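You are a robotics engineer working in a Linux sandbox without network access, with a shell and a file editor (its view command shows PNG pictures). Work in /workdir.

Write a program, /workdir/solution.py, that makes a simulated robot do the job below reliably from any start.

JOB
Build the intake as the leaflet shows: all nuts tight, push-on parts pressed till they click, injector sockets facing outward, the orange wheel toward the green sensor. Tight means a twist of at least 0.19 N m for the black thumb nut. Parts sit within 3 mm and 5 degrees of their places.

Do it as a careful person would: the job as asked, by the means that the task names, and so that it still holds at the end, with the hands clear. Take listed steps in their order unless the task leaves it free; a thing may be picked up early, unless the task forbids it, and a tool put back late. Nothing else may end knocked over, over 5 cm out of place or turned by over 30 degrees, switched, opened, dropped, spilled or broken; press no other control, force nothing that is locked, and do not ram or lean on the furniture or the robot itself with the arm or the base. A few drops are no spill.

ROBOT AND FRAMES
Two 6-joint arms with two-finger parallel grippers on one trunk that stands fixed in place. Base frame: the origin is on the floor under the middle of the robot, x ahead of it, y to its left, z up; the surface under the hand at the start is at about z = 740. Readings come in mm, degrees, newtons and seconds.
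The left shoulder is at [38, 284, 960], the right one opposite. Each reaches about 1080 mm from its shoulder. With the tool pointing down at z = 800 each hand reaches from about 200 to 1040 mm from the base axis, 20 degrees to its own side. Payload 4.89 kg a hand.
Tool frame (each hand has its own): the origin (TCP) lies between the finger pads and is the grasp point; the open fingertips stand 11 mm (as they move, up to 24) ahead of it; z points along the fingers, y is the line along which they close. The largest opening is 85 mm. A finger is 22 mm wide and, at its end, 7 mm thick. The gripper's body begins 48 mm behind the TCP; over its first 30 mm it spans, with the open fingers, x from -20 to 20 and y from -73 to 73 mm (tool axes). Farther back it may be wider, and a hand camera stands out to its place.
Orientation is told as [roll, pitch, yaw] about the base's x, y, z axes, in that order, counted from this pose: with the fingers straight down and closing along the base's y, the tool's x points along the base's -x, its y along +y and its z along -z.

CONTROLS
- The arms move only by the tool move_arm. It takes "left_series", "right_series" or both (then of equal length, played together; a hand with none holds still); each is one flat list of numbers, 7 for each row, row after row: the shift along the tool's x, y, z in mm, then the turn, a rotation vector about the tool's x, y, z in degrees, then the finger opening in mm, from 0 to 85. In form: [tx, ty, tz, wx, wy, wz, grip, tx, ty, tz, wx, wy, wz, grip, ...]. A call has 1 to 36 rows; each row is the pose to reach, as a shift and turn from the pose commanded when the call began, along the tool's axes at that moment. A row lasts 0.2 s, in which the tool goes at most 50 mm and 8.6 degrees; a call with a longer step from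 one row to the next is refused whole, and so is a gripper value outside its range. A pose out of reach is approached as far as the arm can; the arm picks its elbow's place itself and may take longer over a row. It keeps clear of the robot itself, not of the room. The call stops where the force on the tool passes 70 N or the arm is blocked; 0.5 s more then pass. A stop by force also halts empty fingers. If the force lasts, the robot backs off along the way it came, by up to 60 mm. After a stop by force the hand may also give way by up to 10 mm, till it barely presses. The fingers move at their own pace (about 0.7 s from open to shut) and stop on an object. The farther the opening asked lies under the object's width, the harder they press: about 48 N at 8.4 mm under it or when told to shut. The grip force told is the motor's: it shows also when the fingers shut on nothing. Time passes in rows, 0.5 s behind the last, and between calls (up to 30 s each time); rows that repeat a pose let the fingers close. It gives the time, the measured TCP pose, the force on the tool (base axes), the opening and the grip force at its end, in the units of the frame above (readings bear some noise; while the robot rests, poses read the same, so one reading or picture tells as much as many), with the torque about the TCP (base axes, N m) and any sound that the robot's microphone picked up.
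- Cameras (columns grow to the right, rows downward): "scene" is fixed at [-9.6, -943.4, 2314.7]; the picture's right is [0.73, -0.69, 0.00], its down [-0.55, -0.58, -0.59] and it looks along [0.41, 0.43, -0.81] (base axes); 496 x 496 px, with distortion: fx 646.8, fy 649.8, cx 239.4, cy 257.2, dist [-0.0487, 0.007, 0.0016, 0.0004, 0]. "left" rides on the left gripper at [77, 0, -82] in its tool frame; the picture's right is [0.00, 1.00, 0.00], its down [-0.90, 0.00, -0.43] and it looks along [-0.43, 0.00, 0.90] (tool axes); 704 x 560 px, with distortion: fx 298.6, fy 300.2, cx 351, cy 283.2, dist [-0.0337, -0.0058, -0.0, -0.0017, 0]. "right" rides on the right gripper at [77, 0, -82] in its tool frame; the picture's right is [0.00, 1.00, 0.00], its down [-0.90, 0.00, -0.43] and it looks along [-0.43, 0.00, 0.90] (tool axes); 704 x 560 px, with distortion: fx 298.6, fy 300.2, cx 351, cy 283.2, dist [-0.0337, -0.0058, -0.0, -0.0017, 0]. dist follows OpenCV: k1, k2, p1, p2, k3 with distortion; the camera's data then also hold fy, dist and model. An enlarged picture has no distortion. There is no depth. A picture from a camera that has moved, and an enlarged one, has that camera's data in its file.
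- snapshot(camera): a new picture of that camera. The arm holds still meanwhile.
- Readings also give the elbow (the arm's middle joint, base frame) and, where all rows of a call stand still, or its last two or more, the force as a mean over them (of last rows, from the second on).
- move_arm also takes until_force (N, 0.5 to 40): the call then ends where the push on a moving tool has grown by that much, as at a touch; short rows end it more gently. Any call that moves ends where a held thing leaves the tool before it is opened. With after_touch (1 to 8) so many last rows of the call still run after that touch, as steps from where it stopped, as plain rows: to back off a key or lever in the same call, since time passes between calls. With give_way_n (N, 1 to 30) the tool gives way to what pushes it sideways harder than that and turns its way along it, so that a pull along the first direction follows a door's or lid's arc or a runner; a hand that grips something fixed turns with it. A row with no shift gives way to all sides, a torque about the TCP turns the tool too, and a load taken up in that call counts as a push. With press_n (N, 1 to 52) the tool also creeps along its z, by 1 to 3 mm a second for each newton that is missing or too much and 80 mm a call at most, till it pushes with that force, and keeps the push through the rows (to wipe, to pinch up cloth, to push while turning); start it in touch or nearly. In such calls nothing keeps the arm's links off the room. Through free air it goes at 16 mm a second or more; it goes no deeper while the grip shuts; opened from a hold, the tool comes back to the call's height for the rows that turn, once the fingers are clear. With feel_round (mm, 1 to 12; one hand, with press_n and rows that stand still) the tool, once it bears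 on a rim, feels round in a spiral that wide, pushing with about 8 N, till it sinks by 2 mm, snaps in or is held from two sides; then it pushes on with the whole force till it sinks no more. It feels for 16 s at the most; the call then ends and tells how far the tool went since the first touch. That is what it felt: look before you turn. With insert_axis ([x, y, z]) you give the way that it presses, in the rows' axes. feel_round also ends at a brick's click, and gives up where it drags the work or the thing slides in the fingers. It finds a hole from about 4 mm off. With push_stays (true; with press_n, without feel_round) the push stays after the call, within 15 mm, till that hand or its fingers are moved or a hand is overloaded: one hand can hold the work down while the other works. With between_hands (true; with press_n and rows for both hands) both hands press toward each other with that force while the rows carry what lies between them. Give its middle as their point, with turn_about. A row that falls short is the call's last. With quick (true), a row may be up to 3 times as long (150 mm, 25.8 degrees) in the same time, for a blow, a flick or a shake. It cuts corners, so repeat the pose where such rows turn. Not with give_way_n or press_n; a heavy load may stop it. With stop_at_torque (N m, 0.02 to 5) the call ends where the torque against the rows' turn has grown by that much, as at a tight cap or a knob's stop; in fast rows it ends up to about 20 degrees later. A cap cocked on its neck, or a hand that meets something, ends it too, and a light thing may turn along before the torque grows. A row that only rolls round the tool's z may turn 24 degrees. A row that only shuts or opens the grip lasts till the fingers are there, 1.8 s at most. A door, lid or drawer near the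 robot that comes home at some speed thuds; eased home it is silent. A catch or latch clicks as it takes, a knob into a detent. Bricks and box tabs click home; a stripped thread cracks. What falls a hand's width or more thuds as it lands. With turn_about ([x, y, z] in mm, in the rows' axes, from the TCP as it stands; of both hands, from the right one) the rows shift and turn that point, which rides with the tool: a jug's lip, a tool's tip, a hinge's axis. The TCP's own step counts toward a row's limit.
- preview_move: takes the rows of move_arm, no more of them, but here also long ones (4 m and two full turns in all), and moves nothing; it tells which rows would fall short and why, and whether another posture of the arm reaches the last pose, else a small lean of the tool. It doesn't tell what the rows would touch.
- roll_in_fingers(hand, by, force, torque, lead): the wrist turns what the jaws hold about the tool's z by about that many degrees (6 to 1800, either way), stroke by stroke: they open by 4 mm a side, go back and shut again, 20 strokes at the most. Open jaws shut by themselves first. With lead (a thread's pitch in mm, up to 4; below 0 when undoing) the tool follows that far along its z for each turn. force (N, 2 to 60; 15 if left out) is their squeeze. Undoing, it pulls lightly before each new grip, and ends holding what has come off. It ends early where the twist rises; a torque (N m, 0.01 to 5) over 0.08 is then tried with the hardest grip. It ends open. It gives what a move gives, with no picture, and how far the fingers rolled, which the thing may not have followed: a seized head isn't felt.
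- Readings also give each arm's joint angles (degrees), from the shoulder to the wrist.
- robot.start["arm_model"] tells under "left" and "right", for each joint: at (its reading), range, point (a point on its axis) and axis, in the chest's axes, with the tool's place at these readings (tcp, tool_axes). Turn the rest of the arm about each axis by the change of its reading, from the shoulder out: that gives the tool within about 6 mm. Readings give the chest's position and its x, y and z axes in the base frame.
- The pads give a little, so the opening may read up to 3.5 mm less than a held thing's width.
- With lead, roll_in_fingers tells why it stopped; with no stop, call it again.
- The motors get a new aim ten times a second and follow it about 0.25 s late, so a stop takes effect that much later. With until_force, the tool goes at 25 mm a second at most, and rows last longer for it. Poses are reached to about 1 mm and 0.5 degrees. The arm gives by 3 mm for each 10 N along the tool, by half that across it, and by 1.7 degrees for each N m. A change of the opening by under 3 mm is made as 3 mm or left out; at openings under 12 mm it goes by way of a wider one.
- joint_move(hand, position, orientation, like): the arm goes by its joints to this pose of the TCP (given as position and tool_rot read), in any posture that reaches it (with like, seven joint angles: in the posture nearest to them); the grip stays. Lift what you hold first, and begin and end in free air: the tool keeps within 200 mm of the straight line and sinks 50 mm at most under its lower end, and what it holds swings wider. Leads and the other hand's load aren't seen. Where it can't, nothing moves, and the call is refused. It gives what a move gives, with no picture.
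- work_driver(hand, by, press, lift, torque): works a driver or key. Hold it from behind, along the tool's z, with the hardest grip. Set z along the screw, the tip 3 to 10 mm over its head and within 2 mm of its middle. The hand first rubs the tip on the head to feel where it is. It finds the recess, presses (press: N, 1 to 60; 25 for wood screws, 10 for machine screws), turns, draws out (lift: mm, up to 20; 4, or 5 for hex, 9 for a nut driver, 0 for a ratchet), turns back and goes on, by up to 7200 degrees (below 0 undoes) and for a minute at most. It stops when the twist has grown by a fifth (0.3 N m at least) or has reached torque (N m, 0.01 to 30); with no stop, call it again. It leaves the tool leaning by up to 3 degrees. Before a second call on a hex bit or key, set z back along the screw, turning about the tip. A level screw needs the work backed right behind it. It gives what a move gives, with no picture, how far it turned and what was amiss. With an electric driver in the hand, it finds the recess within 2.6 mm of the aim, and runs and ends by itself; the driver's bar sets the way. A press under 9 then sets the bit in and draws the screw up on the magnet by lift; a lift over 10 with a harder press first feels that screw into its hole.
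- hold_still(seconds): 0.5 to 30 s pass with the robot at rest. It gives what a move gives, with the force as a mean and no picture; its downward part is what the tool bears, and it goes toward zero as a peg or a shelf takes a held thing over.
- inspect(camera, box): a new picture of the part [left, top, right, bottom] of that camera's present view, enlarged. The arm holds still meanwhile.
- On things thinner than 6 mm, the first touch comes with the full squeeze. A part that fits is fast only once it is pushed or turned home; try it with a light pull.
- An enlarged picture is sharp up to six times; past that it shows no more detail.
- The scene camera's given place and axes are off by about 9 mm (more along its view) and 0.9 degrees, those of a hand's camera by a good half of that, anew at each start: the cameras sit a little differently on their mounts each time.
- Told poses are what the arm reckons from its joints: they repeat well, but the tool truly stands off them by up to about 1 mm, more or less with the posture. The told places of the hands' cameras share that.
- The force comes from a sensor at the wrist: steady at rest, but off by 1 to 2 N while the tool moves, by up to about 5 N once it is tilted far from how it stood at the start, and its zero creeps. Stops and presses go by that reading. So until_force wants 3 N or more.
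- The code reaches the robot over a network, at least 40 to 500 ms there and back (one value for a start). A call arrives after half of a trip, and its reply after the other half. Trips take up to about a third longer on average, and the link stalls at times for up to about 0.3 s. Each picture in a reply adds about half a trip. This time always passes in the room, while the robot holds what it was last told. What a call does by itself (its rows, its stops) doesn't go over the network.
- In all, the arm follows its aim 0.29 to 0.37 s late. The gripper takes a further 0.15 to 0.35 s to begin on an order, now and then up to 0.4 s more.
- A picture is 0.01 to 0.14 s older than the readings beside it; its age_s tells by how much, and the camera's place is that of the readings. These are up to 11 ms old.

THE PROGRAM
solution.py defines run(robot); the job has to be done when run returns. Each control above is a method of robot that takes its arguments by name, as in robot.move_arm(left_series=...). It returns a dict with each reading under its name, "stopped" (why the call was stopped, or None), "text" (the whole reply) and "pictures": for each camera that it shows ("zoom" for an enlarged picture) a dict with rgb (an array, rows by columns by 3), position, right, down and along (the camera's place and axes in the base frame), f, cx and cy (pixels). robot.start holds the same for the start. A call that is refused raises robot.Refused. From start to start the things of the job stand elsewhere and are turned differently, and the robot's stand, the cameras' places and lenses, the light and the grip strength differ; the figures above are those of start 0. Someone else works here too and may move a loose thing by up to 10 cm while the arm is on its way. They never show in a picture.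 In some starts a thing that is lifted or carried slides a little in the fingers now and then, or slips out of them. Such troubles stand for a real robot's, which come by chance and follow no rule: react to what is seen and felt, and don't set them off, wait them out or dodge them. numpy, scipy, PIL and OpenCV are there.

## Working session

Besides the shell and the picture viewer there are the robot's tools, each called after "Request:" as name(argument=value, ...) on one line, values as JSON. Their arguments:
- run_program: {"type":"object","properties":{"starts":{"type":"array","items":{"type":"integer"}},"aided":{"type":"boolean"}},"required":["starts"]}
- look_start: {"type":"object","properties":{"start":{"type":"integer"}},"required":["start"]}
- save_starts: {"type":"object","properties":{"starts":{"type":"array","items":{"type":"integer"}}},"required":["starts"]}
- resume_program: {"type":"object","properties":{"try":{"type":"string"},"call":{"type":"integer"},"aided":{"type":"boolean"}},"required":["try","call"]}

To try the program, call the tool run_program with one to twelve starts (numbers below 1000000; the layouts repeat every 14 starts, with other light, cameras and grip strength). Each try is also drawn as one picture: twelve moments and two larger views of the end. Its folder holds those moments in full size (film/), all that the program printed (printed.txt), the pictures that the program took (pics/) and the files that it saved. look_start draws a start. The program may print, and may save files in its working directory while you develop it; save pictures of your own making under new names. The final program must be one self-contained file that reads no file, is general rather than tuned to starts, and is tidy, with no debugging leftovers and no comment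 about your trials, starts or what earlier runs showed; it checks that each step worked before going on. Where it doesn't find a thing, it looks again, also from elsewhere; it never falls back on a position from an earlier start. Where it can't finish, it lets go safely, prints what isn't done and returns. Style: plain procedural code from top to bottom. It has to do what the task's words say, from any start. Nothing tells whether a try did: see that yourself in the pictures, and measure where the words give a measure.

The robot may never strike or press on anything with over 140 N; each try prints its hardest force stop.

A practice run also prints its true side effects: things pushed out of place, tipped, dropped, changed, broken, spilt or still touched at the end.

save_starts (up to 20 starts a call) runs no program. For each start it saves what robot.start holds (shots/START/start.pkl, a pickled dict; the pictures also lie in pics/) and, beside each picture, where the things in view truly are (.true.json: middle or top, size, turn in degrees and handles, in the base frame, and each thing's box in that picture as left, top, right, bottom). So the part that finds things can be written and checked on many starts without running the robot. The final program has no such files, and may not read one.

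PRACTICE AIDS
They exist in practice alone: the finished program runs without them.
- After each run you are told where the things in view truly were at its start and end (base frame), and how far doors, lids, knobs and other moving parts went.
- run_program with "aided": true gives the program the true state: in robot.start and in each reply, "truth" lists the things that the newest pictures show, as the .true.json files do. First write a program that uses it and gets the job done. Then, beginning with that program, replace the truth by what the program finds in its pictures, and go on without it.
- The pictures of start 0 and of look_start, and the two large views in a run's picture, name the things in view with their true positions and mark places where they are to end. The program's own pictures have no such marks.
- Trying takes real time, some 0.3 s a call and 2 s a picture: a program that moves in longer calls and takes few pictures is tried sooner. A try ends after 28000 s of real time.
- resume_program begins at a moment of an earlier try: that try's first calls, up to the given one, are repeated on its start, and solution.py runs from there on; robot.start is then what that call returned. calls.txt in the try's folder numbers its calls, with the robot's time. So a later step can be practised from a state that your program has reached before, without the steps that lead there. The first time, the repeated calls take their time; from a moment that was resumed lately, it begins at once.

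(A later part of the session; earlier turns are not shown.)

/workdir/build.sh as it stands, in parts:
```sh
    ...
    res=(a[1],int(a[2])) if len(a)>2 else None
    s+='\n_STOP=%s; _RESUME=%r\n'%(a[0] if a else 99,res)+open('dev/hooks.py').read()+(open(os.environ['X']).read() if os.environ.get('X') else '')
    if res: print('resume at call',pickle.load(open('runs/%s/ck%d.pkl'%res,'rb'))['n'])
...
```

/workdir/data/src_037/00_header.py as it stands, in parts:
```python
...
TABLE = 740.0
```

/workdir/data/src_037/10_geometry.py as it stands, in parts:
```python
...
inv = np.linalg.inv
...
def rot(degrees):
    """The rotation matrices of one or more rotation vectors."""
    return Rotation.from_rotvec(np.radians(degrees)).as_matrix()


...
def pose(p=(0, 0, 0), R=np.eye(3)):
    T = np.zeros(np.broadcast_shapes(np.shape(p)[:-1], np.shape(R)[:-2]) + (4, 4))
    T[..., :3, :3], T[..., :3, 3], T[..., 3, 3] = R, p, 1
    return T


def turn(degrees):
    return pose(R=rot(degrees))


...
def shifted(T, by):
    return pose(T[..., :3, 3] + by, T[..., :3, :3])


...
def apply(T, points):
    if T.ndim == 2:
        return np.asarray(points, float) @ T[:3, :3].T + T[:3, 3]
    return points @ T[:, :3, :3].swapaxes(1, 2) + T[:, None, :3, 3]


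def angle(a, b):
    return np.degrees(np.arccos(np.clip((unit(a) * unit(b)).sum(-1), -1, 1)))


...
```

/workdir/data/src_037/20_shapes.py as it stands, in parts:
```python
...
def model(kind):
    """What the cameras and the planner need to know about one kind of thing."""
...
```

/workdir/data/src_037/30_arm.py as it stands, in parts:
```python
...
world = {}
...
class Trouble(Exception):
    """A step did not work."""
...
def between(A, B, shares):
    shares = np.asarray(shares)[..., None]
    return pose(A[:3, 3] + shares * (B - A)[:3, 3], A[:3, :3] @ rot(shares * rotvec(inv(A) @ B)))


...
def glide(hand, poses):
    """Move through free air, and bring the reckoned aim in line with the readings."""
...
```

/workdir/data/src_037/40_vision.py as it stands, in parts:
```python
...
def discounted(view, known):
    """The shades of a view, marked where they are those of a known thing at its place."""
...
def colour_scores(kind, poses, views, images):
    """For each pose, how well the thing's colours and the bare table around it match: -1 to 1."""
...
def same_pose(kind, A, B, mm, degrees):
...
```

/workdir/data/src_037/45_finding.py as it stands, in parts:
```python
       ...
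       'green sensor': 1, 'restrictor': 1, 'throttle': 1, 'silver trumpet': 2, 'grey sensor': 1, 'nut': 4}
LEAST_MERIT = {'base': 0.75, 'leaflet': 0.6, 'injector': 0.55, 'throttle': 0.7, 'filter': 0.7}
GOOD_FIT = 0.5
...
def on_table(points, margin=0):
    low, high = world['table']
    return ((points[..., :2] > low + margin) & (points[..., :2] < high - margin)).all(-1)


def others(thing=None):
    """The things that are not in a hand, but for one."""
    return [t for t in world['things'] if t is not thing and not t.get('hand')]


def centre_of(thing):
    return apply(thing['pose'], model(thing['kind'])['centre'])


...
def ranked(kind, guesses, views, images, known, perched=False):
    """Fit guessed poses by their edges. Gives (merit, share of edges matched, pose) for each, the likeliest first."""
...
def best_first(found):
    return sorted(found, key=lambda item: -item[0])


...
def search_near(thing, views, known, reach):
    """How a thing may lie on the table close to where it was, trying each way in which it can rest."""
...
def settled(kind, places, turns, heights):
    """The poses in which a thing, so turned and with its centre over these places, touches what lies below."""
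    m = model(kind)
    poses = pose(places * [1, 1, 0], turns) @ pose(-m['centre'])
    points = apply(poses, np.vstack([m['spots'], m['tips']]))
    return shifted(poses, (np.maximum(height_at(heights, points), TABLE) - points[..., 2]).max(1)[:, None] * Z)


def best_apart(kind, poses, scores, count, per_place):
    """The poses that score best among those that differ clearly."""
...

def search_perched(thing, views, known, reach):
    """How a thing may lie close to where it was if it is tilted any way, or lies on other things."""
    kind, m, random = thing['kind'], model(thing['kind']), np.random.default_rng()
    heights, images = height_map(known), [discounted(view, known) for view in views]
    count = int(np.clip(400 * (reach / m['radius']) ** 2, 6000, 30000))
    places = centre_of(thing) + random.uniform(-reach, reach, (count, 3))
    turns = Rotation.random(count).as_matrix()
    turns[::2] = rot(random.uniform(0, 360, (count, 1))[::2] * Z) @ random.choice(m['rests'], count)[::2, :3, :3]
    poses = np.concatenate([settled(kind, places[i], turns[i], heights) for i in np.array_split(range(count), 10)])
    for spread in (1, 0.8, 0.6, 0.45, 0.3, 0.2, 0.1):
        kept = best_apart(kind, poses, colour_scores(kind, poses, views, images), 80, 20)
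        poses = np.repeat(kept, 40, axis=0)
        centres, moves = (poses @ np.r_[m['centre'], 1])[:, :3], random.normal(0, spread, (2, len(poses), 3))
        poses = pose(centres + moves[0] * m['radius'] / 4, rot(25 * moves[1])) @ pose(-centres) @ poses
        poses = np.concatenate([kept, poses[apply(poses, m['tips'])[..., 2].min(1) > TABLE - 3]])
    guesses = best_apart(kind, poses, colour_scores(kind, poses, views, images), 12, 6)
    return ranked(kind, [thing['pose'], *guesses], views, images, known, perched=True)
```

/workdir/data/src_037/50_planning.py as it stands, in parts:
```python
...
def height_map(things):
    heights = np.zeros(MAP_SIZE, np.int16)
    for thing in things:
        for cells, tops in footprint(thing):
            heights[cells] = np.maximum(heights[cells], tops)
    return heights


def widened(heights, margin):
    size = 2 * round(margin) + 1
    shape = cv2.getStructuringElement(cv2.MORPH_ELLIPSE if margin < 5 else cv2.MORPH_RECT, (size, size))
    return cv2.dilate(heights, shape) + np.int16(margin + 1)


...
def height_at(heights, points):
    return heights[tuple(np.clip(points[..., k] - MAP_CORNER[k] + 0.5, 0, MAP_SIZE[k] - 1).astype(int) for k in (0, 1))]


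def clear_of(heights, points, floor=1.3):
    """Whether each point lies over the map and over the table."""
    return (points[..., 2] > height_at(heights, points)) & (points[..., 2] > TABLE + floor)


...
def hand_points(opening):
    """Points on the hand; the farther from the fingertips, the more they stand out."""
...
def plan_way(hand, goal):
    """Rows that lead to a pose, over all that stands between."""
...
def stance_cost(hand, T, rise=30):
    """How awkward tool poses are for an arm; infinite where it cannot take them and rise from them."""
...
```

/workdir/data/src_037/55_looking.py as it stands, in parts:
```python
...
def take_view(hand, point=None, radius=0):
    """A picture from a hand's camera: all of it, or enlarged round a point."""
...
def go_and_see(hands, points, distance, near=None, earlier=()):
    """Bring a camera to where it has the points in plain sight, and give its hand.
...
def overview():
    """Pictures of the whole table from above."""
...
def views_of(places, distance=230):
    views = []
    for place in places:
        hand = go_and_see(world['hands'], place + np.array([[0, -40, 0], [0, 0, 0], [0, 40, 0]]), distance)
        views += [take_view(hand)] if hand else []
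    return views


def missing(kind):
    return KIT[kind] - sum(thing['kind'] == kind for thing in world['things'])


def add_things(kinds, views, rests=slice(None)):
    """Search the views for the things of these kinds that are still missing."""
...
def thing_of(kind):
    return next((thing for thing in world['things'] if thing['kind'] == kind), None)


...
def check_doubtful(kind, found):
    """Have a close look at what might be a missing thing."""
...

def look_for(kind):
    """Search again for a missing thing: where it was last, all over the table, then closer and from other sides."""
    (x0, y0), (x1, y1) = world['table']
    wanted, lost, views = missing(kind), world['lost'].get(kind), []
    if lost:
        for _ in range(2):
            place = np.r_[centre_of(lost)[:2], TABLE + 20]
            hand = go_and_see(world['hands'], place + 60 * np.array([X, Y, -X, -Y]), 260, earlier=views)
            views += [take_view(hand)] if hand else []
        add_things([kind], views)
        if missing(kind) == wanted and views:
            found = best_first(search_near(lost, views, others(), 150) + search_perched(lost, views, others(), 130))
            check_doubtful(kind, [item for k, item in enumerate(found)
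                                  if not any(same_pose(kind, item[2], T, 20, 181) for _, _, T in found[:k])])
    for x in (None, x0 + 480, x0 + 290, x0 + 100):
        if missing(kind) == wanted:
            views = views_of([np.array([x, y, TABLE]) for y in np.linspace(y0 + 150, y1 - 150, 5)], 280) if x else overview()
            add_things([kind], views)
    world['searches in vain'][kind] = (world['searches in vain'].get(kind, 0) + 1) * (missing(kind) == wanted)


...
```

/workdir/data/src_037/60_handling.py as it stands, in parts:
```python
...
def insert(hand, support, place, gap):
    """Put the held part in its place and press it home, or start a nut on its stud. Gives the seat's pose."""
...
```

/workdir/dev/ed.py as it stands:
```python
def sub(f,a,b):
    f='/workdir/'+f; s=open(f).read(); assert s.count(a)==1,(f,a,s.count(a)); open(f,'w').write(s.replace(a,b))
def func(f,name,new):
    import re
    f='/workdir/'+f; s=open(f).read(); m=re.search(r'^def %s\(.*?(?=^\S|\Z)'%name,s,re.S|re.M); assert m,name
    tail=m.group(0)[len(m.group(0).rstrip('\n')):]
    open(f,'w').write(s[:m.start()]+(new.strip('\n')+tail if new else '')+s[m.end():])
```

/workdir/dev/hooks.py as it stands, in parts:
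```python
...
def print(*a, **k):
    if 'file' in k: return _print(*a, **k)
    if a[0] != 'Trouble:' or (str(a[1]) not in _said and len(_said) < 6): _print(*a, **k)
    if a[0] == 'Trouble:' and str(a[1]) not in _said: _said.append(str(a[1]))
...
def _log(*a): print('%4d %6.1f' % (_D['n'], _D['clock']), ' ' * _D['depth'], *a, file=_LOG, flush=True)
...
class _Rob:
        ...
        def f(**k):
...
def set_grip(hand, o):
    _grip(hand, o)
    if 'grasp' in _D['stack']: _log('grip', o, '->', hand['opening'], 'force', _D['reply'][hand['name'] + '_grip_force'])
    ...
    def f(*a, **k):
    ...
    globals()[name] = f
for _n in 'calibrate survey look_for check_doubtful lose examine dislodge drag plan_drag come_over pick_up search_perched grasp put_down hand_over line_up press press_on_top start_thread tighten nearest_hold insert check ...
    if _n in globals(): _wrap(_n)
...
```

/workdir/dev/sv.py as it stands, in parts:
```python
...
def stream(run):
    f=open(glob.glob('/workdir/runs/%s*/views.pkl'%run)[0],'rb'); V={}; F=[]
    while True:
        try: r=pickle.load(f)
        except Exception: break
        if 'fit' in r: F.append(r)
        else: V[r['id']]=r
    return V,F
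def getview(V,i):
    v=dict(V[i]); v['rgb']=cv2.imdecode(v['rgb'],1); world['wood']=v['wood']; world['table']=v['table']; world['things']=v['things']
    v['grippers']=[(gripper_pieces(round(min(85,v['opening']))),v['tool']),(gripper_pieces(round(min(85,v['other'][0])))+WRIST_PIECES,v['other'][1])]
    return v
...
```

```bash
cd /workdir && cat src/40_vision.py
```

```text
# ---------------------------------------------------------------- vision

CAMERA = pose([76.7, 0, -82], rot(-25.55 * Y) @ rot(90 * Z))

# Each shade as log(red / green), log(blue / green) and log(brightness), all against the table's wood.
SHADES = {
    'wood': (0, 0, 0), 'shadow': (0.02, -0.03, -0.45), 'dark': (-0.07, 0.19, -1.15), 'slate': (-0.1, 0.22, -0.5),
    'steel': (-0.09, 0.19, -0.1), 'white': (-0.07, 0.16, 0.3), 'red': (0.95, 0.1, -0.3), 'maroon': (0.9, 0.2, -1),
    'blue': (-0.45, 0.72, -0.3), 'green': (-0.65, -0.3, -0.45), 'yellow': (0.13, -0.8, 0), 'orange': (0.5, -0.7, -0.25),
    'brass': (0.02, -0.36, -0.4), 'felt': (-0.36, -0.03, -0.2), 'chrome': (-0.1, 0.22, -0.5),
    'mirror': (-0.09, 0.19, -0.1),
}
SHADE_POINTS = np.array(list(SHADES.values()), np.float32) * np.float32([1, 1, 0.3])
UNSEEN = len(SHADES)
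AGREEMENT = 2 * np.exp(-((SHADE_POINTS[:, None] - SHADE_POINTS) ** 2).sum(2) / 0.1) - 1
AGREEMENT[:, :2] = -1, -0.7
AGREEMENT[-2:, :2] = (-0.6, 0.4), (0, 0.3)
# After the shades come UNSEEN, and the shades once more for pixels that a known thing accounts for.
AGREEMENT = np.c_[AGREEMENT, np.zeros(UNSEEN), np.minimum(AGREEMENT, 0.2)]
BARE = np.r_[1, 1, np.full(UNSEEN - 2, -1), 0, np.ones(UNSEEN)]


def told_camera(picture):
    axes = np.column_stack([picture[k] for k in ('right', 'down', 'along')])
    return pose(picture['position'], Rotation.from_matrix(axes).as_matrix())


def make_view(picture, hand):
    """A picture without distortion, with the poses of its camera and of the tool."""
    rgb, f, centre = picture['rgb'], picture['f'], np.array([picture['cx'], picture['cy']])
    if picture.get('dist') is not None:
        given, wanted = (np.array([[f, 0, centre[0]], [0, fy, centre[1]], [0, 0, 1]]) for fy in (picture['fy'], f))
        rgb = cv2.undistort(rgb, given, np.array(picture['dist'], float), None, wanted)
    tool = told_camera(picture) @ inv(hand['told mount'])
    return dict(rgb=rgb, f=f, centre=centre, camera=tool @ hand['mount'], tool=tool, grippers=[])


def project(view, points):
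    local = (points - view['camera'][:3, 3]) @ view['camera'][:3, :3]
    return local[..., :2] * (view['f'] / np.maximum(local[..., 2:], 1)) + view['centre']


def inside(view, pixels, margin=0):
    return ((pixels >= margin) & (pixels < np.subtract(view['rgb'].shape[1::-1], margin))).all(-1)


def lookup(view, image, points):
    """The values of an image with an UNSEEN border at the pixels of the points."""
    pixels = project(view, points) + 0.5
    rows, columns = (np.clip(pixels[..., 1 - k], 0, image.shape[k] - 1).astype(int) for k in (0, 1))
    return image[rows, columns]


def blot_out(view, image, solids, T, margin):
    """Mark as UNSEEN what the solids cover."""
    for piece in solids:
        points = apply(T, np.vstack(piece['rings']))
        if ((points - view['camera'][:3, 3]) @ view['camera'][:3, 2]).min() > 10:
            hull = cv2.convexHull(project(view, points).round().astype(np.int32))
            cv2.fillConvexPoly(image, hull, UNSEEN)
            cv2.polylines(image, [hull], True, UNSEEN, 2 * margin + 1)


def shades(view):
    """The shade of each pixel; UNSEEN at the border and on the grippers."""
    if 'shades' not in view:
        logs = np.log(cv2.blur(view['rgb'], (3, 3)).astype(np.float32) + 2)
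        r, g, b = logs[::4, ::4].reshape(-1, 3).T
        wooden = (abs(r - g - 0.19) < 0.15) & (abs(g - b - 0.38) < 0.17) & (g > 4.2)
        if wooden.mean() > 0.03:
            world['wood'] = np.median(np.c_[r, g, b][wooden], axis=0)
        r, g, b = cv2.split(logs - world['wood'])
        features = np.dstack([r - g, b - g, 0.3 * np.maximum(np.maximum(r, g), b)])
        image = (features @ SHADE_POINTS.T - (SHADE_POINTS ** 2).sum(1) / 2).argmax(2).astype(np.uint8)
        image[:2] = image[-2:] = image[:, :2] = image[:, -2:] = UNSEEN
        for solids, T in view['grippers']:
            blot_out(view, image, solids, T, 3)
        view['shades'] = image
    return view['shades']


def unexplained(view, known):
    """The shades of a view without the things that are known."""
    image = shades(view).copy()
    for thing in known:
        blot_out(view, image, model(thing['kind'])['solids'], thing['pose'], 1)
    return image


def discounted(view, known):
    """The shades of a view, marked where they are those of a known thing at its place."""
    image, seen = shades(view).copy(), shades(view)
    for colour, agreement in zip(SHADES, AGREEMENT):
        covered = np.zeros_like(image)
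        for thing in known:
            blot_out(view, covered, [p for p in model(thing['kind'])['solids'] if p['colour'] == colour], thing['pose'], 1)
        marked = (covered == UNSEEN) & (agreement[seen] > 0.3)
        image[marked] = seen[marked] + UNSEEN + 1
    return image


def colour_scores(kind, poses, views, images):
    """For each pose, how well the thing's colours and the bare table around it match: -1 to 1."""
    m = model(kind)
    centres = (poses @ np.r_[m['centre'], 1])[:, :3]
    sums = np.zeros((4, len(poses)))
    for view, image in zip(views, images):
        shown = np.flatnonzero(inside(view, project(view, centres), -40))
        for i in np.array_split(shown, 1 + len(shown) // 1000):
            way = view['camera'][:3, 3] - centres[i]
            near = np.minimum(1.5, 350 / norm(way, axis=1)) ** 2
            way = np.einsum('nij,ni->nj', poses[i, :3, :3], unit(way))
            shade = lookup(view, image, apply(poses[i], m['spots']))
            facing = np.maximum(way @ m['normals'].T, 0)
            weight = facing * (shade != UNSEEN) * (near / facing.sum(1))[:, None]
            sums[:2, i] += (weight * AGREEMENT[m['colours'], shade]).sum(1), weight.sum(1)
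            shade = lookup(view, image, apply(poses[i], m['halo']))
            weight = (abs(way @ m['outward'].T) < 0.3) * (shade != UNSEEN) * near[:, None] / 21
            sums[2:, i] += (weight * BARE[shade]).sum(1), weight.sum(1)
    seen = sums[1] / (sums[1] + 0.2)
    return seen * (0.7 * sums[0] / (sums[1] + 1e-6) + 0.3 * sums[2] / (sums[3] + 0.1))


def same_pose(kind, A, B, mm, degrees):
    centre = np.r_[model(kind)['centre'], 1]
    turned = angle(A[..., :3, 2], B[..., :3, 2])
    if kind not in ROUND:
        spun = angle(A[..., :3, 0], B[..., :3, 0])
        turned = np.maximum(turned, np.minimum(spun, 180 - spun) if kind in ('grey sensor', 'holder') else spun)
    return (norm((A - B) @ centre, axis=-1) < mm) & (turned < degrees)


def places_on_table(step):
    (x0, y0), (x1, y1) = world['table']
    return np.stack(np.meshgrid(np.arange(x0, x1, step), np.arange(y0, y1, step), TABLE), -1).reshape(-1, 3)


def colour_search(kind, views, images, allowed, rests, count, per_place):
    """The best-matching different poses of a thing at rest on the table, with their scores."""
    m = model(kind)
    step = 2.5 + m['radius'] / 20
    main = list(SHADES).index('yellow') if kind == 'injector' else np.bincount(m['colours']).argmax()
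    places = places_on_table(step)
    places = places[allowed(places)]
    probes = places + apply(rests[0], m['centre'])
    votes, voters = np.zeros((2, len(places)))
    for view, image in zip(views, images):
        mask = cv2.morphologyEx((AGREEMENT[main][image] > 0.3).astype(np.uint8), cv2.MORPH_OPEN, np.ones((3, 3)))
        width = int(view['f'] / 350 * (4 + (25 if 'trumpet' in kind else m['radius'] / 5)))
        seen = lookup(view, image, probes) != UNSEEN
        votes += seen * lookup(view, cv2.dilate(mask, np.ones((width, width))), probes)
        voters += seen
    places = places[(votes > 0.5 * voters) | (voters < (kind == 'leaflet'))]
    symmetric = [kind in ROUND and abs(rest[2, 2]) > 0.99 for rest in rests]
    turned = np.concatenate([pairs(spins(360 if s else 12 if step > 5 else 20), r) for r, s in zip(rests, symmetric)])
    poses = pairs(pose(places), turned[turned[:, 0, 0] > 0.85] if kind == 'leaflet' else turned)
    scores = colour_scores(kind, poses, views, images)
    found, random = [], np.random.default_rng(0)
    while len(poses) and len(found) < count:
        T = poses[scores.argmax()]
        crowded = sum(same_pose(kind, earlier, T, m['radius'], 181) for _, earlier in found) + 1 >= per_place
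        kept = ~same_pose(kind, poses, T, *((m['radius'], 181) if crowded else (2.5 * step, 45)))
        poses, scores = poses[kept], scores[kept]
        for scale in (1, 0.6, 0.3):
            jitter = np.r_[[[0, 0, 0]], random.uniform(-scale, scale, (60, 3))]
            centre = apply(T, m['centre'])
            tried = pose(centre + jitter * [step, step, 0], rot(12 * jitter[:, 2:] * Z)) @ pose(-centre) @ T
            tried_scores = colour_scores(kind, tried, views, images)
            T = tried[tried_scores.argmax()]
        found.append((tried_scores.max(), T))
    return found


def visible_edges(m, T, view, known):
    """The edge samples of a model that a view shows."""
    eye, edges = view['camera'][:3, 3], m['edges']
    way = apply(inv(T), eye) - edges[:, 0]
    a, b, bend = ((u * v).sum(1) for u, v in ((way, edges[:, 2]), (way, edges[:, 3]), (edges[:, 2], edges[:, 3])))
    edges = edges[(a * b < 0) | ((a > 0) & (b > 0) & ((bend < 0.8) | (bend > 0.99999)))]
    edges = edges[inside(view, project(view, apply(T, edges[:, 0])), 8)]
    edges = edges[::1 + len(edges) // 900]
    for solids, at in [(m['solids'], T)] + view['grippers'] + [(model(t['kind'])['solids'], t['pose']) for t in known]:
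        edges = edges[~hidden(solids, apply(inv(at) @ T, edges[:, 0]), apply(inv(at), eye))]
    return edges


def tone(view):
    if 'tone' not in view:
        view['tone'] = cv2.GaussianBlur(np.sqrt(view['rgb'].astype(np.float32)), (0, 0), 0.8)
    return view['tone']


def edge_scores(edges, poses, view, tolerance):
    """For each pose, how well the edges lie on edges of the picture that run the same way."""
    u, v = (cv2.Sobel(tone(view), -1, k, 1 - k, scale=1 / 8) for k in (1, 0))
    u, v = (cv2.transform(product, np.ones((1, 3))) for product in (u * u - v * v, 2 * u * v))
    size = cv2.magnitude(u, v) + 1e-6
    size /= np.minimum(np.sqrt(size) / 0.4, 1)
    blur = 0.5 + tolerance * view['f'] / norm(apply(poses[0], edges[0, 0]) - view['camera'][:3, 3])
    field = cv2.GaussianBlur(cv2.merge([u / size, v / size]), (0, 0), blur).view(np.complex64)[..., 0]
    scores = []
    for batch in np.array_split(poses, 1 + len(poses) // 1000):
        points = apply(batch, edges[:, 0])
        way = (project(view, apply(batch, edges[:, 0] + 0.1 * edges[:, 1])) - project(view, points)) @ [1, 1j]
        scores.append(-(lookup(view, field, points) * way.conj() / way).real.mean(1))
    return np.concatenate(scores)


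def edge_offsets(view, points, directions, reach):
    """The direction across each edge, how far along it the picture has an edge, and how clearly."""
    rays = points - view['camera'][:3, 3]
    across = unit(np.cross(directions, rays))
    pixels = project(view, points)
    normal = (project(view, points + 0.1 * across) - pixels) * 10
    scale = norm(normal, axis=1)
    normal /= scale[:, None]
    half = max(3.0, reach * np.median(scale))
    stride = max(0.5, half / 20)
    s = np.arange(-half - 2 * stride, half + 2.1 * stride, stride)
    line = pixels[:, None] + s[:, None] * normal[:, None]
    profile = sum(cv2.remap(tone(view), (line + k * normal[:, None, ::-1] * [1, -1]).astype(np.float32), None,
                            cv2.INTER_LINEAR, borderMode=cv2.BORDER_REPLICATE) for k in (-2, 0, 2)) / 3
    slope = norm(profile[:, 2:] - profile[:, :-2], axis=2) / max(1, stride)
    before, middle, after, s = slope[:, :-2], slope[:, 1:-1], slope[:, 2:], s[2:-2]
    merit = (middle > before) * (middle >= after) * np.minimum(middle, 0.5) * np.exp(-1.5 * (s / half) ** 2)
    best = np.arange(len(points)), merit.argmax(1)
    peak = (before - after)[best] / np.minimum((before - 2 * middle + after)[best], -1e-6) / 2
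    offset = s[best[1]] + stride * np.clip(peak, -1, 1)
    return across, offset / scale, np.clip(middle[best] / 0.4, 0, 1) * (merit[best] > 0.08), scale


def descend(m, T, expected, give, axes, views, edges, reaches):
    """Move a pose onto the edges in the views, held near the expected one; gives it and its quality."""
    frame = np.kron(np.eye(2), axes)
    stiffness = frame @ np.diag(np.asarray(give, float) ** -2) @ frame.T
    count = max(40, sum(len(e) for e in edges))
    for reach in reaches:
        centre = apply(T, m['centre'])
        drift = np.r_[centre - apply(expected, m['centre']), rotvec(T[:3, :3] @ expected[:3, :3].T)]
        normal, right, quality = stiffness.copy(), -stiffness @ drift, 0
        for view, samples in zip(views, edges):
            if len(samples):
                points = apply(T, samples[:, 0])
                across, offset, strength, scale = edge_offsets(view, points, samples[:, 1] @ T[:3, :3].T, reach)
                rows = np.c_[across, np.radians(np.cross(points - centre, across))]
                weight = 700 / count * strength / (1 + (offset / np.maximum(0.4 * reach, 0.6 / scale)) ** 2)
                normal += rows.T @ (rows * weight[:, None])
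                right += rows.T @ (offset * weight)
                quality += (strength * np.exp(-(offset / np.maximum(0.35, 0.9 / scale)) ** 2)).sum() / count
        step = np.linalg.solve(normal, right)
        T = pose(centre + step[:3], rot(step[3:])) @ pose(-centre) @ T
    return T, quality


def fit_edges(m, expected, views, give, known=(), axes=np.eye(3), count=0, tolerance=0.5):
    """The pose that fits the edges best, and the share of edges that it matches.

    `give` tells how far the thing may have shifted and turned, along and about `axes`. Besides the
    expected pose, `count` poses within twice that range are tried; one has to be right to the `tolerance`.
    """
    edges = [visible_edges(m, expected, view, known) for view in views]
    starts = [expected]
    if count:
        moves = np.random.default_rng(0).uniform(-2, 2, (count, 6)) * give @ np.kron(np.eye(2), axes.T)
        centre = apply(expected, m['centre'])
        poses = pose(centre + moves[:, :3], rot(moves[:, 3:])) @ pose(-centre) @ expected
        scores = np.zeros(count)
        for view, samples in zip(views, edges):
            if len(samples) > 10:
                scores += len(samples) * edge_scores(samples[::1 + len(samples) // 120], poses, view, tolerance)
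        starts += list(poses[np.argsort(-scores)[:6]])
    few = [e[::1 + len(e) // 250] for e in edges]
    rough = [descend(m, T, expected, give, axes, views, few, np.geomspace(4 * tolerance, 0.8, 4)) for T in starts]
    T = max(rough, key=lambda fit: fit[1])[0]
    edges = [visible_edges(m, T, view, known) for view in views]
    return descend(m, T, expected, give, axes, views, edges, (1, 0.7, 0.6, 0.5))


def fit_spin(m, T, view, known):
    """Turn a part about its axis till its socket or wheel lies on the edges in the view, and fit it anew."""
    mark = dict(m, edges=edge_samples(m['solids'][-1:], 0.5), centre=m['solids'][-1]['centre'] * Z)
    T = fit_edges(mark, T, [view], (0.15, 0.15, 0.15, 0.05, 0.05, 8), known, T[:3, :3], 200, 0.4)[0]
    return fit_edges(m, T, [view], (0.2, 0.2, 0.2, 0.1, 0.1, 1.5), known, T[:3, :3])


def fit_likely(kind, expected, view, narrow, wide, known=(), axes=np.eye(3), **changes):
    """Fit a part that is likely close to the expected pose; a pose farther off has to match clearly better."""
    m, spin = dict(model(kind), **changes), 7 if kind in MARKED else 0.4
    close, far = (fit_edges(m, expected, [view], (*give, spin), known, axes, count)
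                  for give, count in ((narrow, 1500), (wide, 12000)))
    T, quality = far if far[1] > close[1] + 0.1 else close
    return fit_spin(m, T, view, known) if kind in MARKED else (T, quality)


def camera_mount(view, opening, give, count):
    """Where the camera truly sits on its hand, from a picture of the finger pads."""
    pads, eye = pad_pieces(opening), view['camera']
    m = dict(solids=pads, edges=edge_samples([p for p in pads if p['radius'] > 15], 0.5), centre=CAMERA[:3, 3])
    T, quality = fit_edges(m, view['tool'], [view], (give, give, 1.8 * give, 0.25, 0.25, 0.25), (), eye[:3, :3], count)
    return inv(T) @ eye, quality
```

```bash
cd /workdir && python dev/sv.py 037_start83 394r 397r 455r 458r 413r 415r; sed -n 1,140p runs/037_start83/log.txt | grep -c . ; grep -h "SLIP" runs/0*/log.txt | grep -o "pick ('[a-z ]*'" | sort | uniq -c
```

```text
140
      4 pick ('blue trumpet'
      2 pick ('cover'
      1 pick ('filter'
      6 pick ('green sensor'
      2 pick ('grey sensor'
     12 pick ('injector'
     10 pick ('nut'
      4 pick ('rail'
      2 pick ('restrictor'
      2 pick ('silver trumpet'
      6 pick ('throttle'
```

View /workdir/v/a.png

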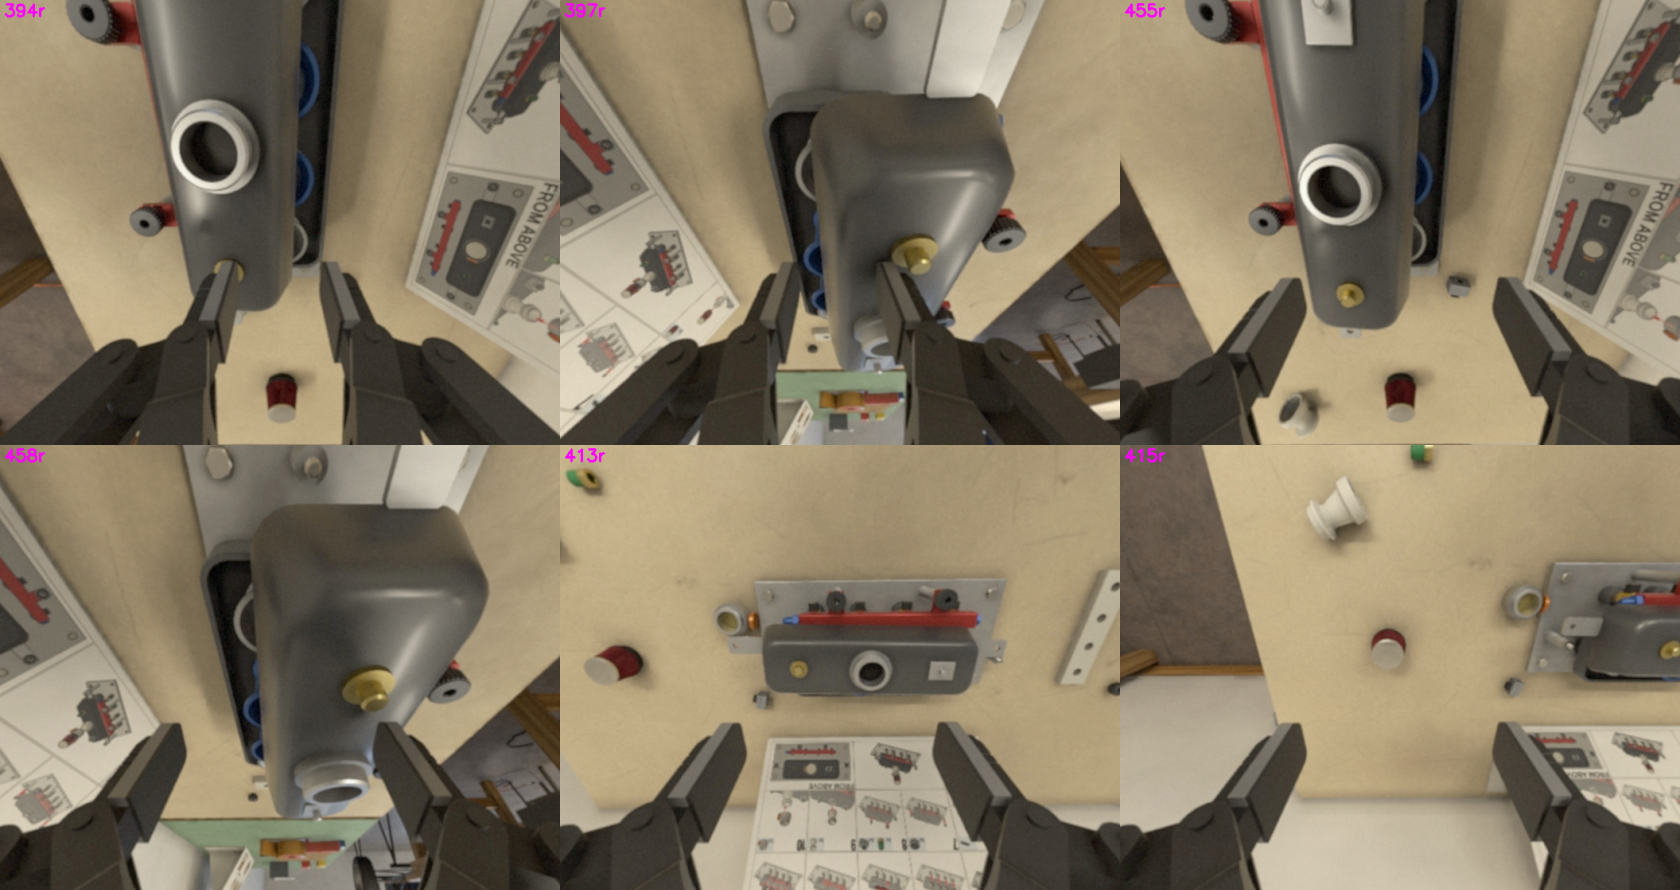

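```bash
cd /workdir && cat dev/x2.py; cat > dev/t_cov.py <<'E'
exec(open('/workdir/dev/sv.py').read().split("if __name__")[0])
V,F=stream('037_start83')
print(sorted(i for i in V if i>390)[:30])
def show(r): print(' '.join('%.2f(%.2f)@%.0f,%.0f,%.0f/%.0f' % (x[0], x[1], *apply(x[2], model('cover')['centre']), angle(x[2][:3, 2], Z)) for x in r[:5]))
lostT=None
for ids in ([394,397],[455,458],[413,415],[413],[403,405,413,415]):
    views=[getview(V,i) for i in ids if i in V]; base=thing_of('base')
    lost=dict(kind='cover',pose=shifted(base['pose'],159*Z))
    t0=time.process_time(); r=search_perched(lost,views,others(),130); print(ids,'%.1fs'%(time.process_time()-t0),end=' '); show(r)
    T=shifted(base['pose'],[-33,-26,89]); show(ranked('cover',[T,T@turn(8*Y),T@turn(-8*Y),T@turn(-15*Y)],views,[discounted(v,others()) for v in views],others(),True))
E
python dev/t_cov.py
```

```text
# experiment: let parts fall on purpose to practise the recovery (not on the two far layouts)
_LIMIT = 4600; _GO_ON = True
_rng = np.random.default_rng(); _ins = insert; _dropped = set()
def insert(hand, support, place, gap):
    i = _D['step']; b = thing_of('base')['pose'][:3, 3]; thing = hand['held']; kind = thing['kind']
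    plain = norm(b[:2] - (907, -172)) < 15 or norm(b[:2] - (855, -70)) < 15
    if i not in _dropped and not plain and kind != 'cover' and (_rng.random() < 0.75 or i > 13 or i == 4):
        H = widened(height_map(others()), 12); over = _rng.random() < _OVER and kind != 'rail'
        pts = np.vstack([hand_points(60), apply(hand['hold'], model(kind)['skin'][::10])])
        for _ in range(60):
            xy = b[:2] + _rng.uniform((-130, -200), (-60 if i < 12 else 60, 200)) if over else hand['aim'][:2, 3] + _rng.uniform(-80, 80, 2)
            T = pose([*xy, 0], rot(_rng.normal(0, 18, 3)) @ hand['aim'][:3, :3])
            P = apply(T, pts); T = shifted(T, ((np.maximum(height_at(H, P), TABLE + 10) - P[:, 2]).max() + _rng.uniform(3, 15 if over else 60)) * Z)
            rows = on_table(T[:3, 3], 90) and stance_cost(hand, T) < 9 and plan_way(hand, T)
            if rows:
                _dropped.add(i); glide(hand, rows); _log('DROP', kind, 'over' if over else 'table', (T @ hand['hold'])[:3, 3] - b)
                set_grip(hand, hand['width'] + 20)
                raise Trouble('not lost?')
    _dropped.add(i)
    return _ins(hand, support, place, gap)
_OVER = 0.35
[394, 397, 401, 403, 405, 407, 411, 413, 415, 417, 419, 421, 423, 426, 428, 431, 433, 435, 438, 440, 443, 445, 447, 450, 452, 455, 458, 461, 462, 464]
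[394, 397] 5.5s 0.84(0.84)@675,-205,908/30 0.82(0.54)@988,-234,916/60 0.75(0.59)@1001,-189,927/148 0.53(0.56)@947,-100,934/160 0.14(0.34)@699,-177,907/139
0.45(0.35)@823,-75,856/3 0.43(0.38)@824,-75,856/4 0.41(0.37)@824,-75,856/4 0.12(0.27)@819,-96,851/16
[455, 458] 5.6s 0.63(0.56)@871,-55,980/72 0.38(0.27)@717,47,880/77 0.31(0.31)@986,-151,878/169 0.26(0.28)@1012,-157,863/27 0.26(0.24)@719,32,867/40
0.70(0.47)@825,-96,859/4 0.69(0.47)@825,-96,859/4 0.68(0.46)@825,-96,859/4 0.68(0.47)@825,-96,859/4
[413, 415] 4.7s 1.00(0.50)@826,-95,858/4 0.48(0.40)@838,-96,843/69 0.42(0.33)@836,-96,837/10 0.24(0.48)@779,-125,1037/95 0.23(0.33)@786,-127,1049/123
1.01(0.51)@826,-95,858/4 1.01(0.51)@826,-95,858/4 1.01(0.51)@826,-95,858/4 1.00(0.50)@826,-95,858/4
[413] 3.8s 1.05(0.54)@826,-95,857/4 0.55(0.54)@770,-92,965/121 0.49(0.41)@835,-89,856/67 0.26(0.58)@838,-225,1031/96 0.24(0.29)@790,-119,803/110
1.05(0.54)@826,-95,857/4 1.05(0.54)@826,-95,857/4 1.05(0.53)@826,-95,857/3 1.05(0.54)@826,-95,857/4
[403, 405, 413, 415] 8.9s 1.02(0.51)@825,-96,858/4 0.93(0.46)@825,-97,857/4 0.48(0.71)@1005,107,956/73 0.47(0.44)@942,82,1029/53 0.35(0.30)@787,-109,786/102
1.03(0.51)@825,-96,858/4 1.02(0.51)@825,-96,858/4 1.02(0.51)@825,-96,858/4 1.02(0.51)@825,-96,858/4
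```

```bash
cd /workdir && python - <<'E'
import sys; sys.path.insert(0,'dev')
from ed import *
f='src/45_finding.py'
func(f,'search_perched','''def search_perched(thing, views, known, reach):
    """How a thing may lie close to where it was if it is tilted any way, or lies on other things."""
    kind, m, random = thing['kind'], model(thing['kind']), np.random.default_rng()
    heights, images = height_map(known), [discounted(view, known) for view in views]
    count = int(np.clip(400 * (reach / m['radius']) ** 2, 9000, 36000))
    places = centre_of(thing) + random.uniform(-reach, reach, (count, 3))
    turns = np.concatenate([Rotation.random(count).as_matrix(), rot(random.normal(0, 12, (count // 2, 3))) @ thing['pose'][:3, :3],
                            rot(random.uniform(0, 360, (count, 1)) * Z) @ random.choice(m['rests'], count)[:, :3, :3]])
    turns = random.permutation(turns)
    poses = np.concatenate([settled(kind, places[i], turns[i], heights) for i in np.array_split(range(count), 10)])
    margin = 5 + m['radius'] / 10
    within_touch = widened(heights, margin)
    for spread in (1, 0.8, 0.6, 0.45, 0.3, 0.2, 0.1):
        kept = best_apart(kind, poses, colour_scores(kind, poses, views, images), 80, 20)
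        poses = np.repeat(kept, 40, axis=0)
        centres, moves = (poses @ np.r_[m['centre'], 1])[:, :3], random.normal(0, spread, (2, len(poses), 3))
        poses = pose(centres + moves[0] * m['radius'] / 4, rot(25 * moves[1])) @ pose(-centres) @ poses
        points = apply(poses, np.vstack([m['spots'], m['tips']]))
        afloat = clear_of(within_touch, points, margin).all(1)
        poses = np.concatenate([kept, poses[~afloat & (points[..., 2].min(1) > TABLE - 3)]])
    guesses = best_apart(kind, poses, colour_scores(kind, poses, views, images), 12, 6)
    return ranked(kind, [thing['pose'], *guesses], views, images, known, perched=True)
''')
f='src/55_looking.py'
func(f,'look_for','''def look_round(lost, reach):
    """Look from two sides round the place where a thing was last, on the table and on other things."""
    kind, place, views = lost['kind'], np.r_[centre_of(lost)[:2], TABLE + 20], []
    wanted, distance = missing(kind), 160 + 0.6 * reach + 1.2 * model(kind)['radius']
    for _ in range(2):
        hand = go_and_see(world['hands'], place + 60 * np.array([X, Y, -X, -Y]), distance, earlier=views)
        views += [take_view(hand)] if hand else []
    add_things([kind], views)
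    if missing(kind) == wanted and views:
        found = best_first(search_near(lost, views, others(), reach + 20) + search_perched(lost, views, others(), reach))
        check_doubtful(kind, [item for k, item in enumerate(found)
                              if not any(same_pose(kind, item[2], T, 20, 181) for _, _, T in found[:k])])


def look_for(kind):
    """Search again for a missing thing: where it was last, all over the table, then closer and from other sides."""
    (x0, y0), (x1, y1) = world['table']
    wanted, in_vain = missing(kind), world['searches in vain'].get(kind, 0)
    if kind in world['lost']:
        look_round(world['lost'][kind], 130 + 80 * in_vain)
    for x in (None, x0 + 480, x0 + 290, x0 + 100):
        if missing(kind) == wanted:
            views = views_of([np.array([x, y, TABLE]) for y in np.linspace(y0 + 150, y1 - 150, 5)], 280) if x else overview()
            add_things([kind], views)
    world['searches in vain'][kind] = in_vain + 1 if missing(kind) == wanted else 0
''')
E
python dev/t_cov.py; sed -n 1,30p dev/t_perch.py | cut -c1-220; sed -n 1,30p dev/t_perch2.py | cut -c1-220
```

```text
[394, 397, 401, 403, 405, 407, 411, 413, 415, 417, 419, 421, 423, 426, 428, 431, 433, 435, 438, 440, 443, 445, 447, 450, 452, 455, 458, 461, 462, 464]
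[394, 397] 7.4s 0.34(0.36)@868,-126,960/114 0.29(0.42)@553,28,805/95 0.21(0.21)@814,-12,840/65 0.01(0.26)@886,-154,980/46 0.01(0.27)@953,15,854/94
0.45(0.35)@823,-75,856/3 0.43(0.38)@824,-75,856/4 0.41(0.37)@824,-75,856/4 0.12(0.27)@819,-96,851/16
[455, 458] 7.5s 0.29(0.27)@719,46,863/56 0.08(0.17)@761,43,808/44 0.08(0.33)@707,-7,863/13 0.06(0.22)@919,-93,946/31 -0.04(0.25)@758,34,913/71
0.70(0.47)@825,-96,859/4 0.69(0.47)@825,-96,859/4 0.68(0.46)@825,-96,859/4 0.68(0.47)@825,-96,859/4
[413, 415] 6.3s 1.01(0.51)@826,-95,858/4 0.22(0.30)@841,-65,868/59 0.21(0.30)@850,-110,854/59 0.20(0.30)@849,-97,816/131 0.20(0.29)@858,-101,825/74
1.01(0.51)@826,-95,858/4 1.01(0.51)@826,-95,858/4 1.01(0.51)@826,-95,858/4 1.00(0.50)@826,-95,858/4
[413] 4.1s 1.04(0.54)@826,-95,858/4 0.54(0.79)@1026,-210,1005/140 0.45(0.52)@1022,-27,888/59 0.41(0.35)@990,-250,1015/113 0.26(0.28)@846,-102,835/70
1.05(0.54)@826,-95,857/4 1.05(0.54)@826,-95,857/4 1.05(0.53)@826,-95,857/3 1.05(0.54)@826,-95,857/4
[403, 405, 413, 415] 7.8s 0.73(0.39)@828,-96,855/2 0.55(0.43)@835,-94,809/161 0.52(0.35)@833,-101,842/15 0.47(0.63)@1042,201,936/141 0.37(0.60)@1083,204,883/145
1.03(0.51)@825,-96,858/4 1.02(0.51)@825,-96,858/4 1.02(0.51)@825,-96,858/4 1.02(0.51)@825,-96,858/4
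# offline smoke test of the perched search: parts at their seats in recorded views
exec(open('/workdir/dev/sv.py').read().split("if __name__")[0])
V,F=stream('017_start26')
for f in F:
    if f['top']=='check_seated' and f['fit'] in sys.argv[1:]:
        v=getview(V,f['ids'][0]); known=[t for t in v['things'] if not t.get('hand') and norm(t['pose'][:3,3]-f['T'][:3,3])>5]
        thing=dict(kind=f['fit'],pose=shifted(f['T']@turn(60*X),[10,-8,0])); t0=time.process_time()
        r=search_perched(thing,[v],known,25); c=apply(f['T'],model(f['fit'])['centre'])
        print(f['fit'],[(round(m,2),round(q,2),(apply(T,model(f['fit'])['centre'])-c).round(),angle(T[:3,2],Z).round()) for m,q,T in r[:2]],round(time.process_time()-t0,1))
exec(open('/workdir/dev/sv.py').read().split("if __name__")[0])
if len(sys.argv)>1: exec(open(sys.argv[1]).read())
V,F=stream('020_start29')
def true_centre(i,name,near):
    c=[t for t in V[i]['truth']['things'] if NAMES.get(t['name'])==name] if isinstance(V[i]['truth'],dict) else [t for t in V[i]['truth'] if NAMES.get(t['name'])==name]
    return min((np.array(t['centre']) for t in c),key=lambda p:norm(p-near)) if c else None
cases=[('blue trumpet',[510,512],130,(720,-212,899)),('blue trumpet',[515,518],25,(800,-225,819)),('blue trumpet',[526,529],25,(800,-215,810)),('blue trumpet',[538,541,545],25,(795,-216,816)),('blue trumpet',[550,553],25
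 ('injector',[98,100],130,(702,-311,853)),('injector',[103,107],25,(699,-263,757)),('injector',[209,212],25,(673,-197,753)),('injector',[194,196],130,(695,-186,853)),('filter',[1319,1321],130,(836,-590,834))]
TR={'filter':(751,-542,767)}
for kind,ids,reach,at in cases:
    views=[getview(V,i) for i in ids]; at=np.array(at,float)
    known=[t for t in views[-1]['things'] if not t.get('hand') and not (t['kind']==kind and t['loose'] and norm(centre_of(t)-at)<25)]
    thing=dict(kind=kind,pose=pose(at-model(kind)['centre'])); c=TR.get(kind) or true_centre(ids[0],kind,at*[1,1,0]+[0,0,770])
    out=[]; t0=time.process_time()
    for rep in range(2):
        r=search_perched(thing,views,known,reach)
        out.append(' '.join('%.2f(%.2f)d%.0f/%.0f'%(m,q,norm(apply(T,model(kind)['centre'])-c),angle(T[:3,2],Z)) for m,q,T in r[:2]))
    print(kind,ids,c,' | '.join(out),round((time.process_time()-t0)/2,1),flush=True)
```

```bash
cd /workdir && python - <<'E'
import sys; sys.path.insert(0,'dev')
from ed import *
sub('src/45_finding.py',"'leaflet': 0.6, ","'leaflet': 0.6, 'cover': 0.65, ")
sub('dev/hooks.py',"survey look_for ","survey look_for look_round ")
E
cat > dev/x9.py <<'E'

# experiment: let the big parts fall on or beside the base several times
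_LIMIT = 4600
_rng = np.random.default_rng(); _ins = insert; _drops = [0]
def insert(hand, support, place, gap):
    b = thing_of('base')['pose'][:3, 3]; thing = hand['held']; kind = thing['kind']
    if _drops[0] < 5 and kind in ('cover', 'rail'):
        H = widened(height_map(others()), 12); seat = support['pose'] @ place
        pts = np.vstack([hand_points(60), apply(hand['hold'], model(kind)['skin'][::10])])
        for _ in range(60):
            share = _rng.choice([0, 0, 0.25, 0.5])
            T = seat @ inv(hand['hold']); T = between(T, hand['aim'], share); T = shifted(T, _rng.normal(0, 15, 3)) @ turn(_rng.normal(0, 3, 3))
            P = apply(T, pts); T = shifted(T, ((np.maximum(height_at(H, P), TABLE + 10) - P[:, 2]).max() + _rng.uniform(3, 30)) * Z)
            rows = on_table(T[:3, 3], 90) and stance_cost(hand, T) < 9 and plan_way(hand, T)
            if rows:
                _drops[0] += 1; glide(hand, rows); _log('DROP', kind, (T @ hand['hold'])[:3, 3] - b)
                set_grip(hand, hand['width'] + 20)
                raise Trouble('not lost?')
    return _ins(hand, support, place, gap)
E
X=dev/x9.py ./build.sh 11 037_start83 11
```

```text
resume at call 381
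2231 lines
```

Request:
resume_program(try="037_start83", call=381)

```text
start 83: the program ran to its end; ended at 2183 s after 331 calls; force stops 0; side effects: none; picture: runs/038_start83/film.png
truly, at the start (base frame, mm): red fuel rail middle [731.0, -85.0, 754.0], turned 90.0 degrees; carbon plenum cover middle [627.0, -104.0, 769.0], turned -88.0 degrees; short silver trumpet middle [907.0, -344.0, 758.0], turned 4.0 degrees; long blue trumpet middle [950.0, -146.0, 767.0], turned 89.0 degrees; long blue trumpet middle [965.0, -432.0, 767.0], turned -146.0 degrees; short silver trumpet middle [702.0, -373.0, 758.0], turned -89.0 degrees; fuel injector middle [626.0, 199.0, 748.0], turned -87.0 degrees; fuel injector middle [724.0, 171.0, 748.0], turned -98.0 degrees; fuel injector middle [659.0, 259.0, 748.0], turned -126.0 degrees; fuel injector middle [955.0, 0.0, 748.0], turned -6.0 degrees; black thumb nut middle [924.0, 365.0, 747.0], turned 122.0 degrees; black thumb nut middle [705.0, 381.0, 747.0], turned 110.0 degrees; black thumb nut middle [697.0, 129.0, 747.0], turned 98.0 degrees; black thumb nut middle [652.0, 394.0, 747.0], turned 161.0 degrees; grey pressure sensor middle [938.0, -277.0, 750.0], turned -13.0 degrees; green temperature sensor middle [612.0, -452.0, 749.0], turned -89.0 degrees
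truly, at the end (base frame, mm): red fuel rail middle [766.0, -78.0, 813.0], turned -90.0 degrees; carbon plenum cover middle [860.0, -63.0, 831.0], turned -79.0 degrees; long blue trumpet middle [858.0, -102.0, 805.0], turned 125.0 degrees; fuel injector middle [775.0, 26.0, 782.0], turned -90.0 degrees; fuel injector middle [775.0, -102.0, 782.0], turned -90.0 degrees; fuel injector middle [775.0, -38.0, 782.0], turned -90.0 degrees; fuel injector middle [775.0, -166.0, 782.0], turned -89.0 degrees; black thumb nut middle [924.0, 365.0, 747.0], turned 122.0 degrees; black thumb nut middle [705.0, 381.0, 747.0], turned 110.0 degrees; black thumb nut middle [752.0, -134.0, 834.0], turned 167.0 degrees; black thumb nut middle [752.0, -6.0, 834.0], turned -132.0 degrees; grey pressure sensor middle [938.0, -277.0, 750.0], turned -13.0 degrees; green temperature sensor middle [612.0, -452.0, 749.0], turned -89.0 degrees; white restrictor middle [677.0, -558.0, 764.0], turned -63.0 degrees; throttle body middle [790.0, -290.0, 758.0], turned 84.0 degrees; red air filter middle [860.0, -496.0, 767.0], turned -92.0 degrees
Trouble: the cover slipped out
Trouble: no cover is to be seen
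FAILED ('cover', 'base', (0, 0, 62))
Not done: cover, nut, nut, grey sensor, green sensor, restrictor, throttle, filter
```

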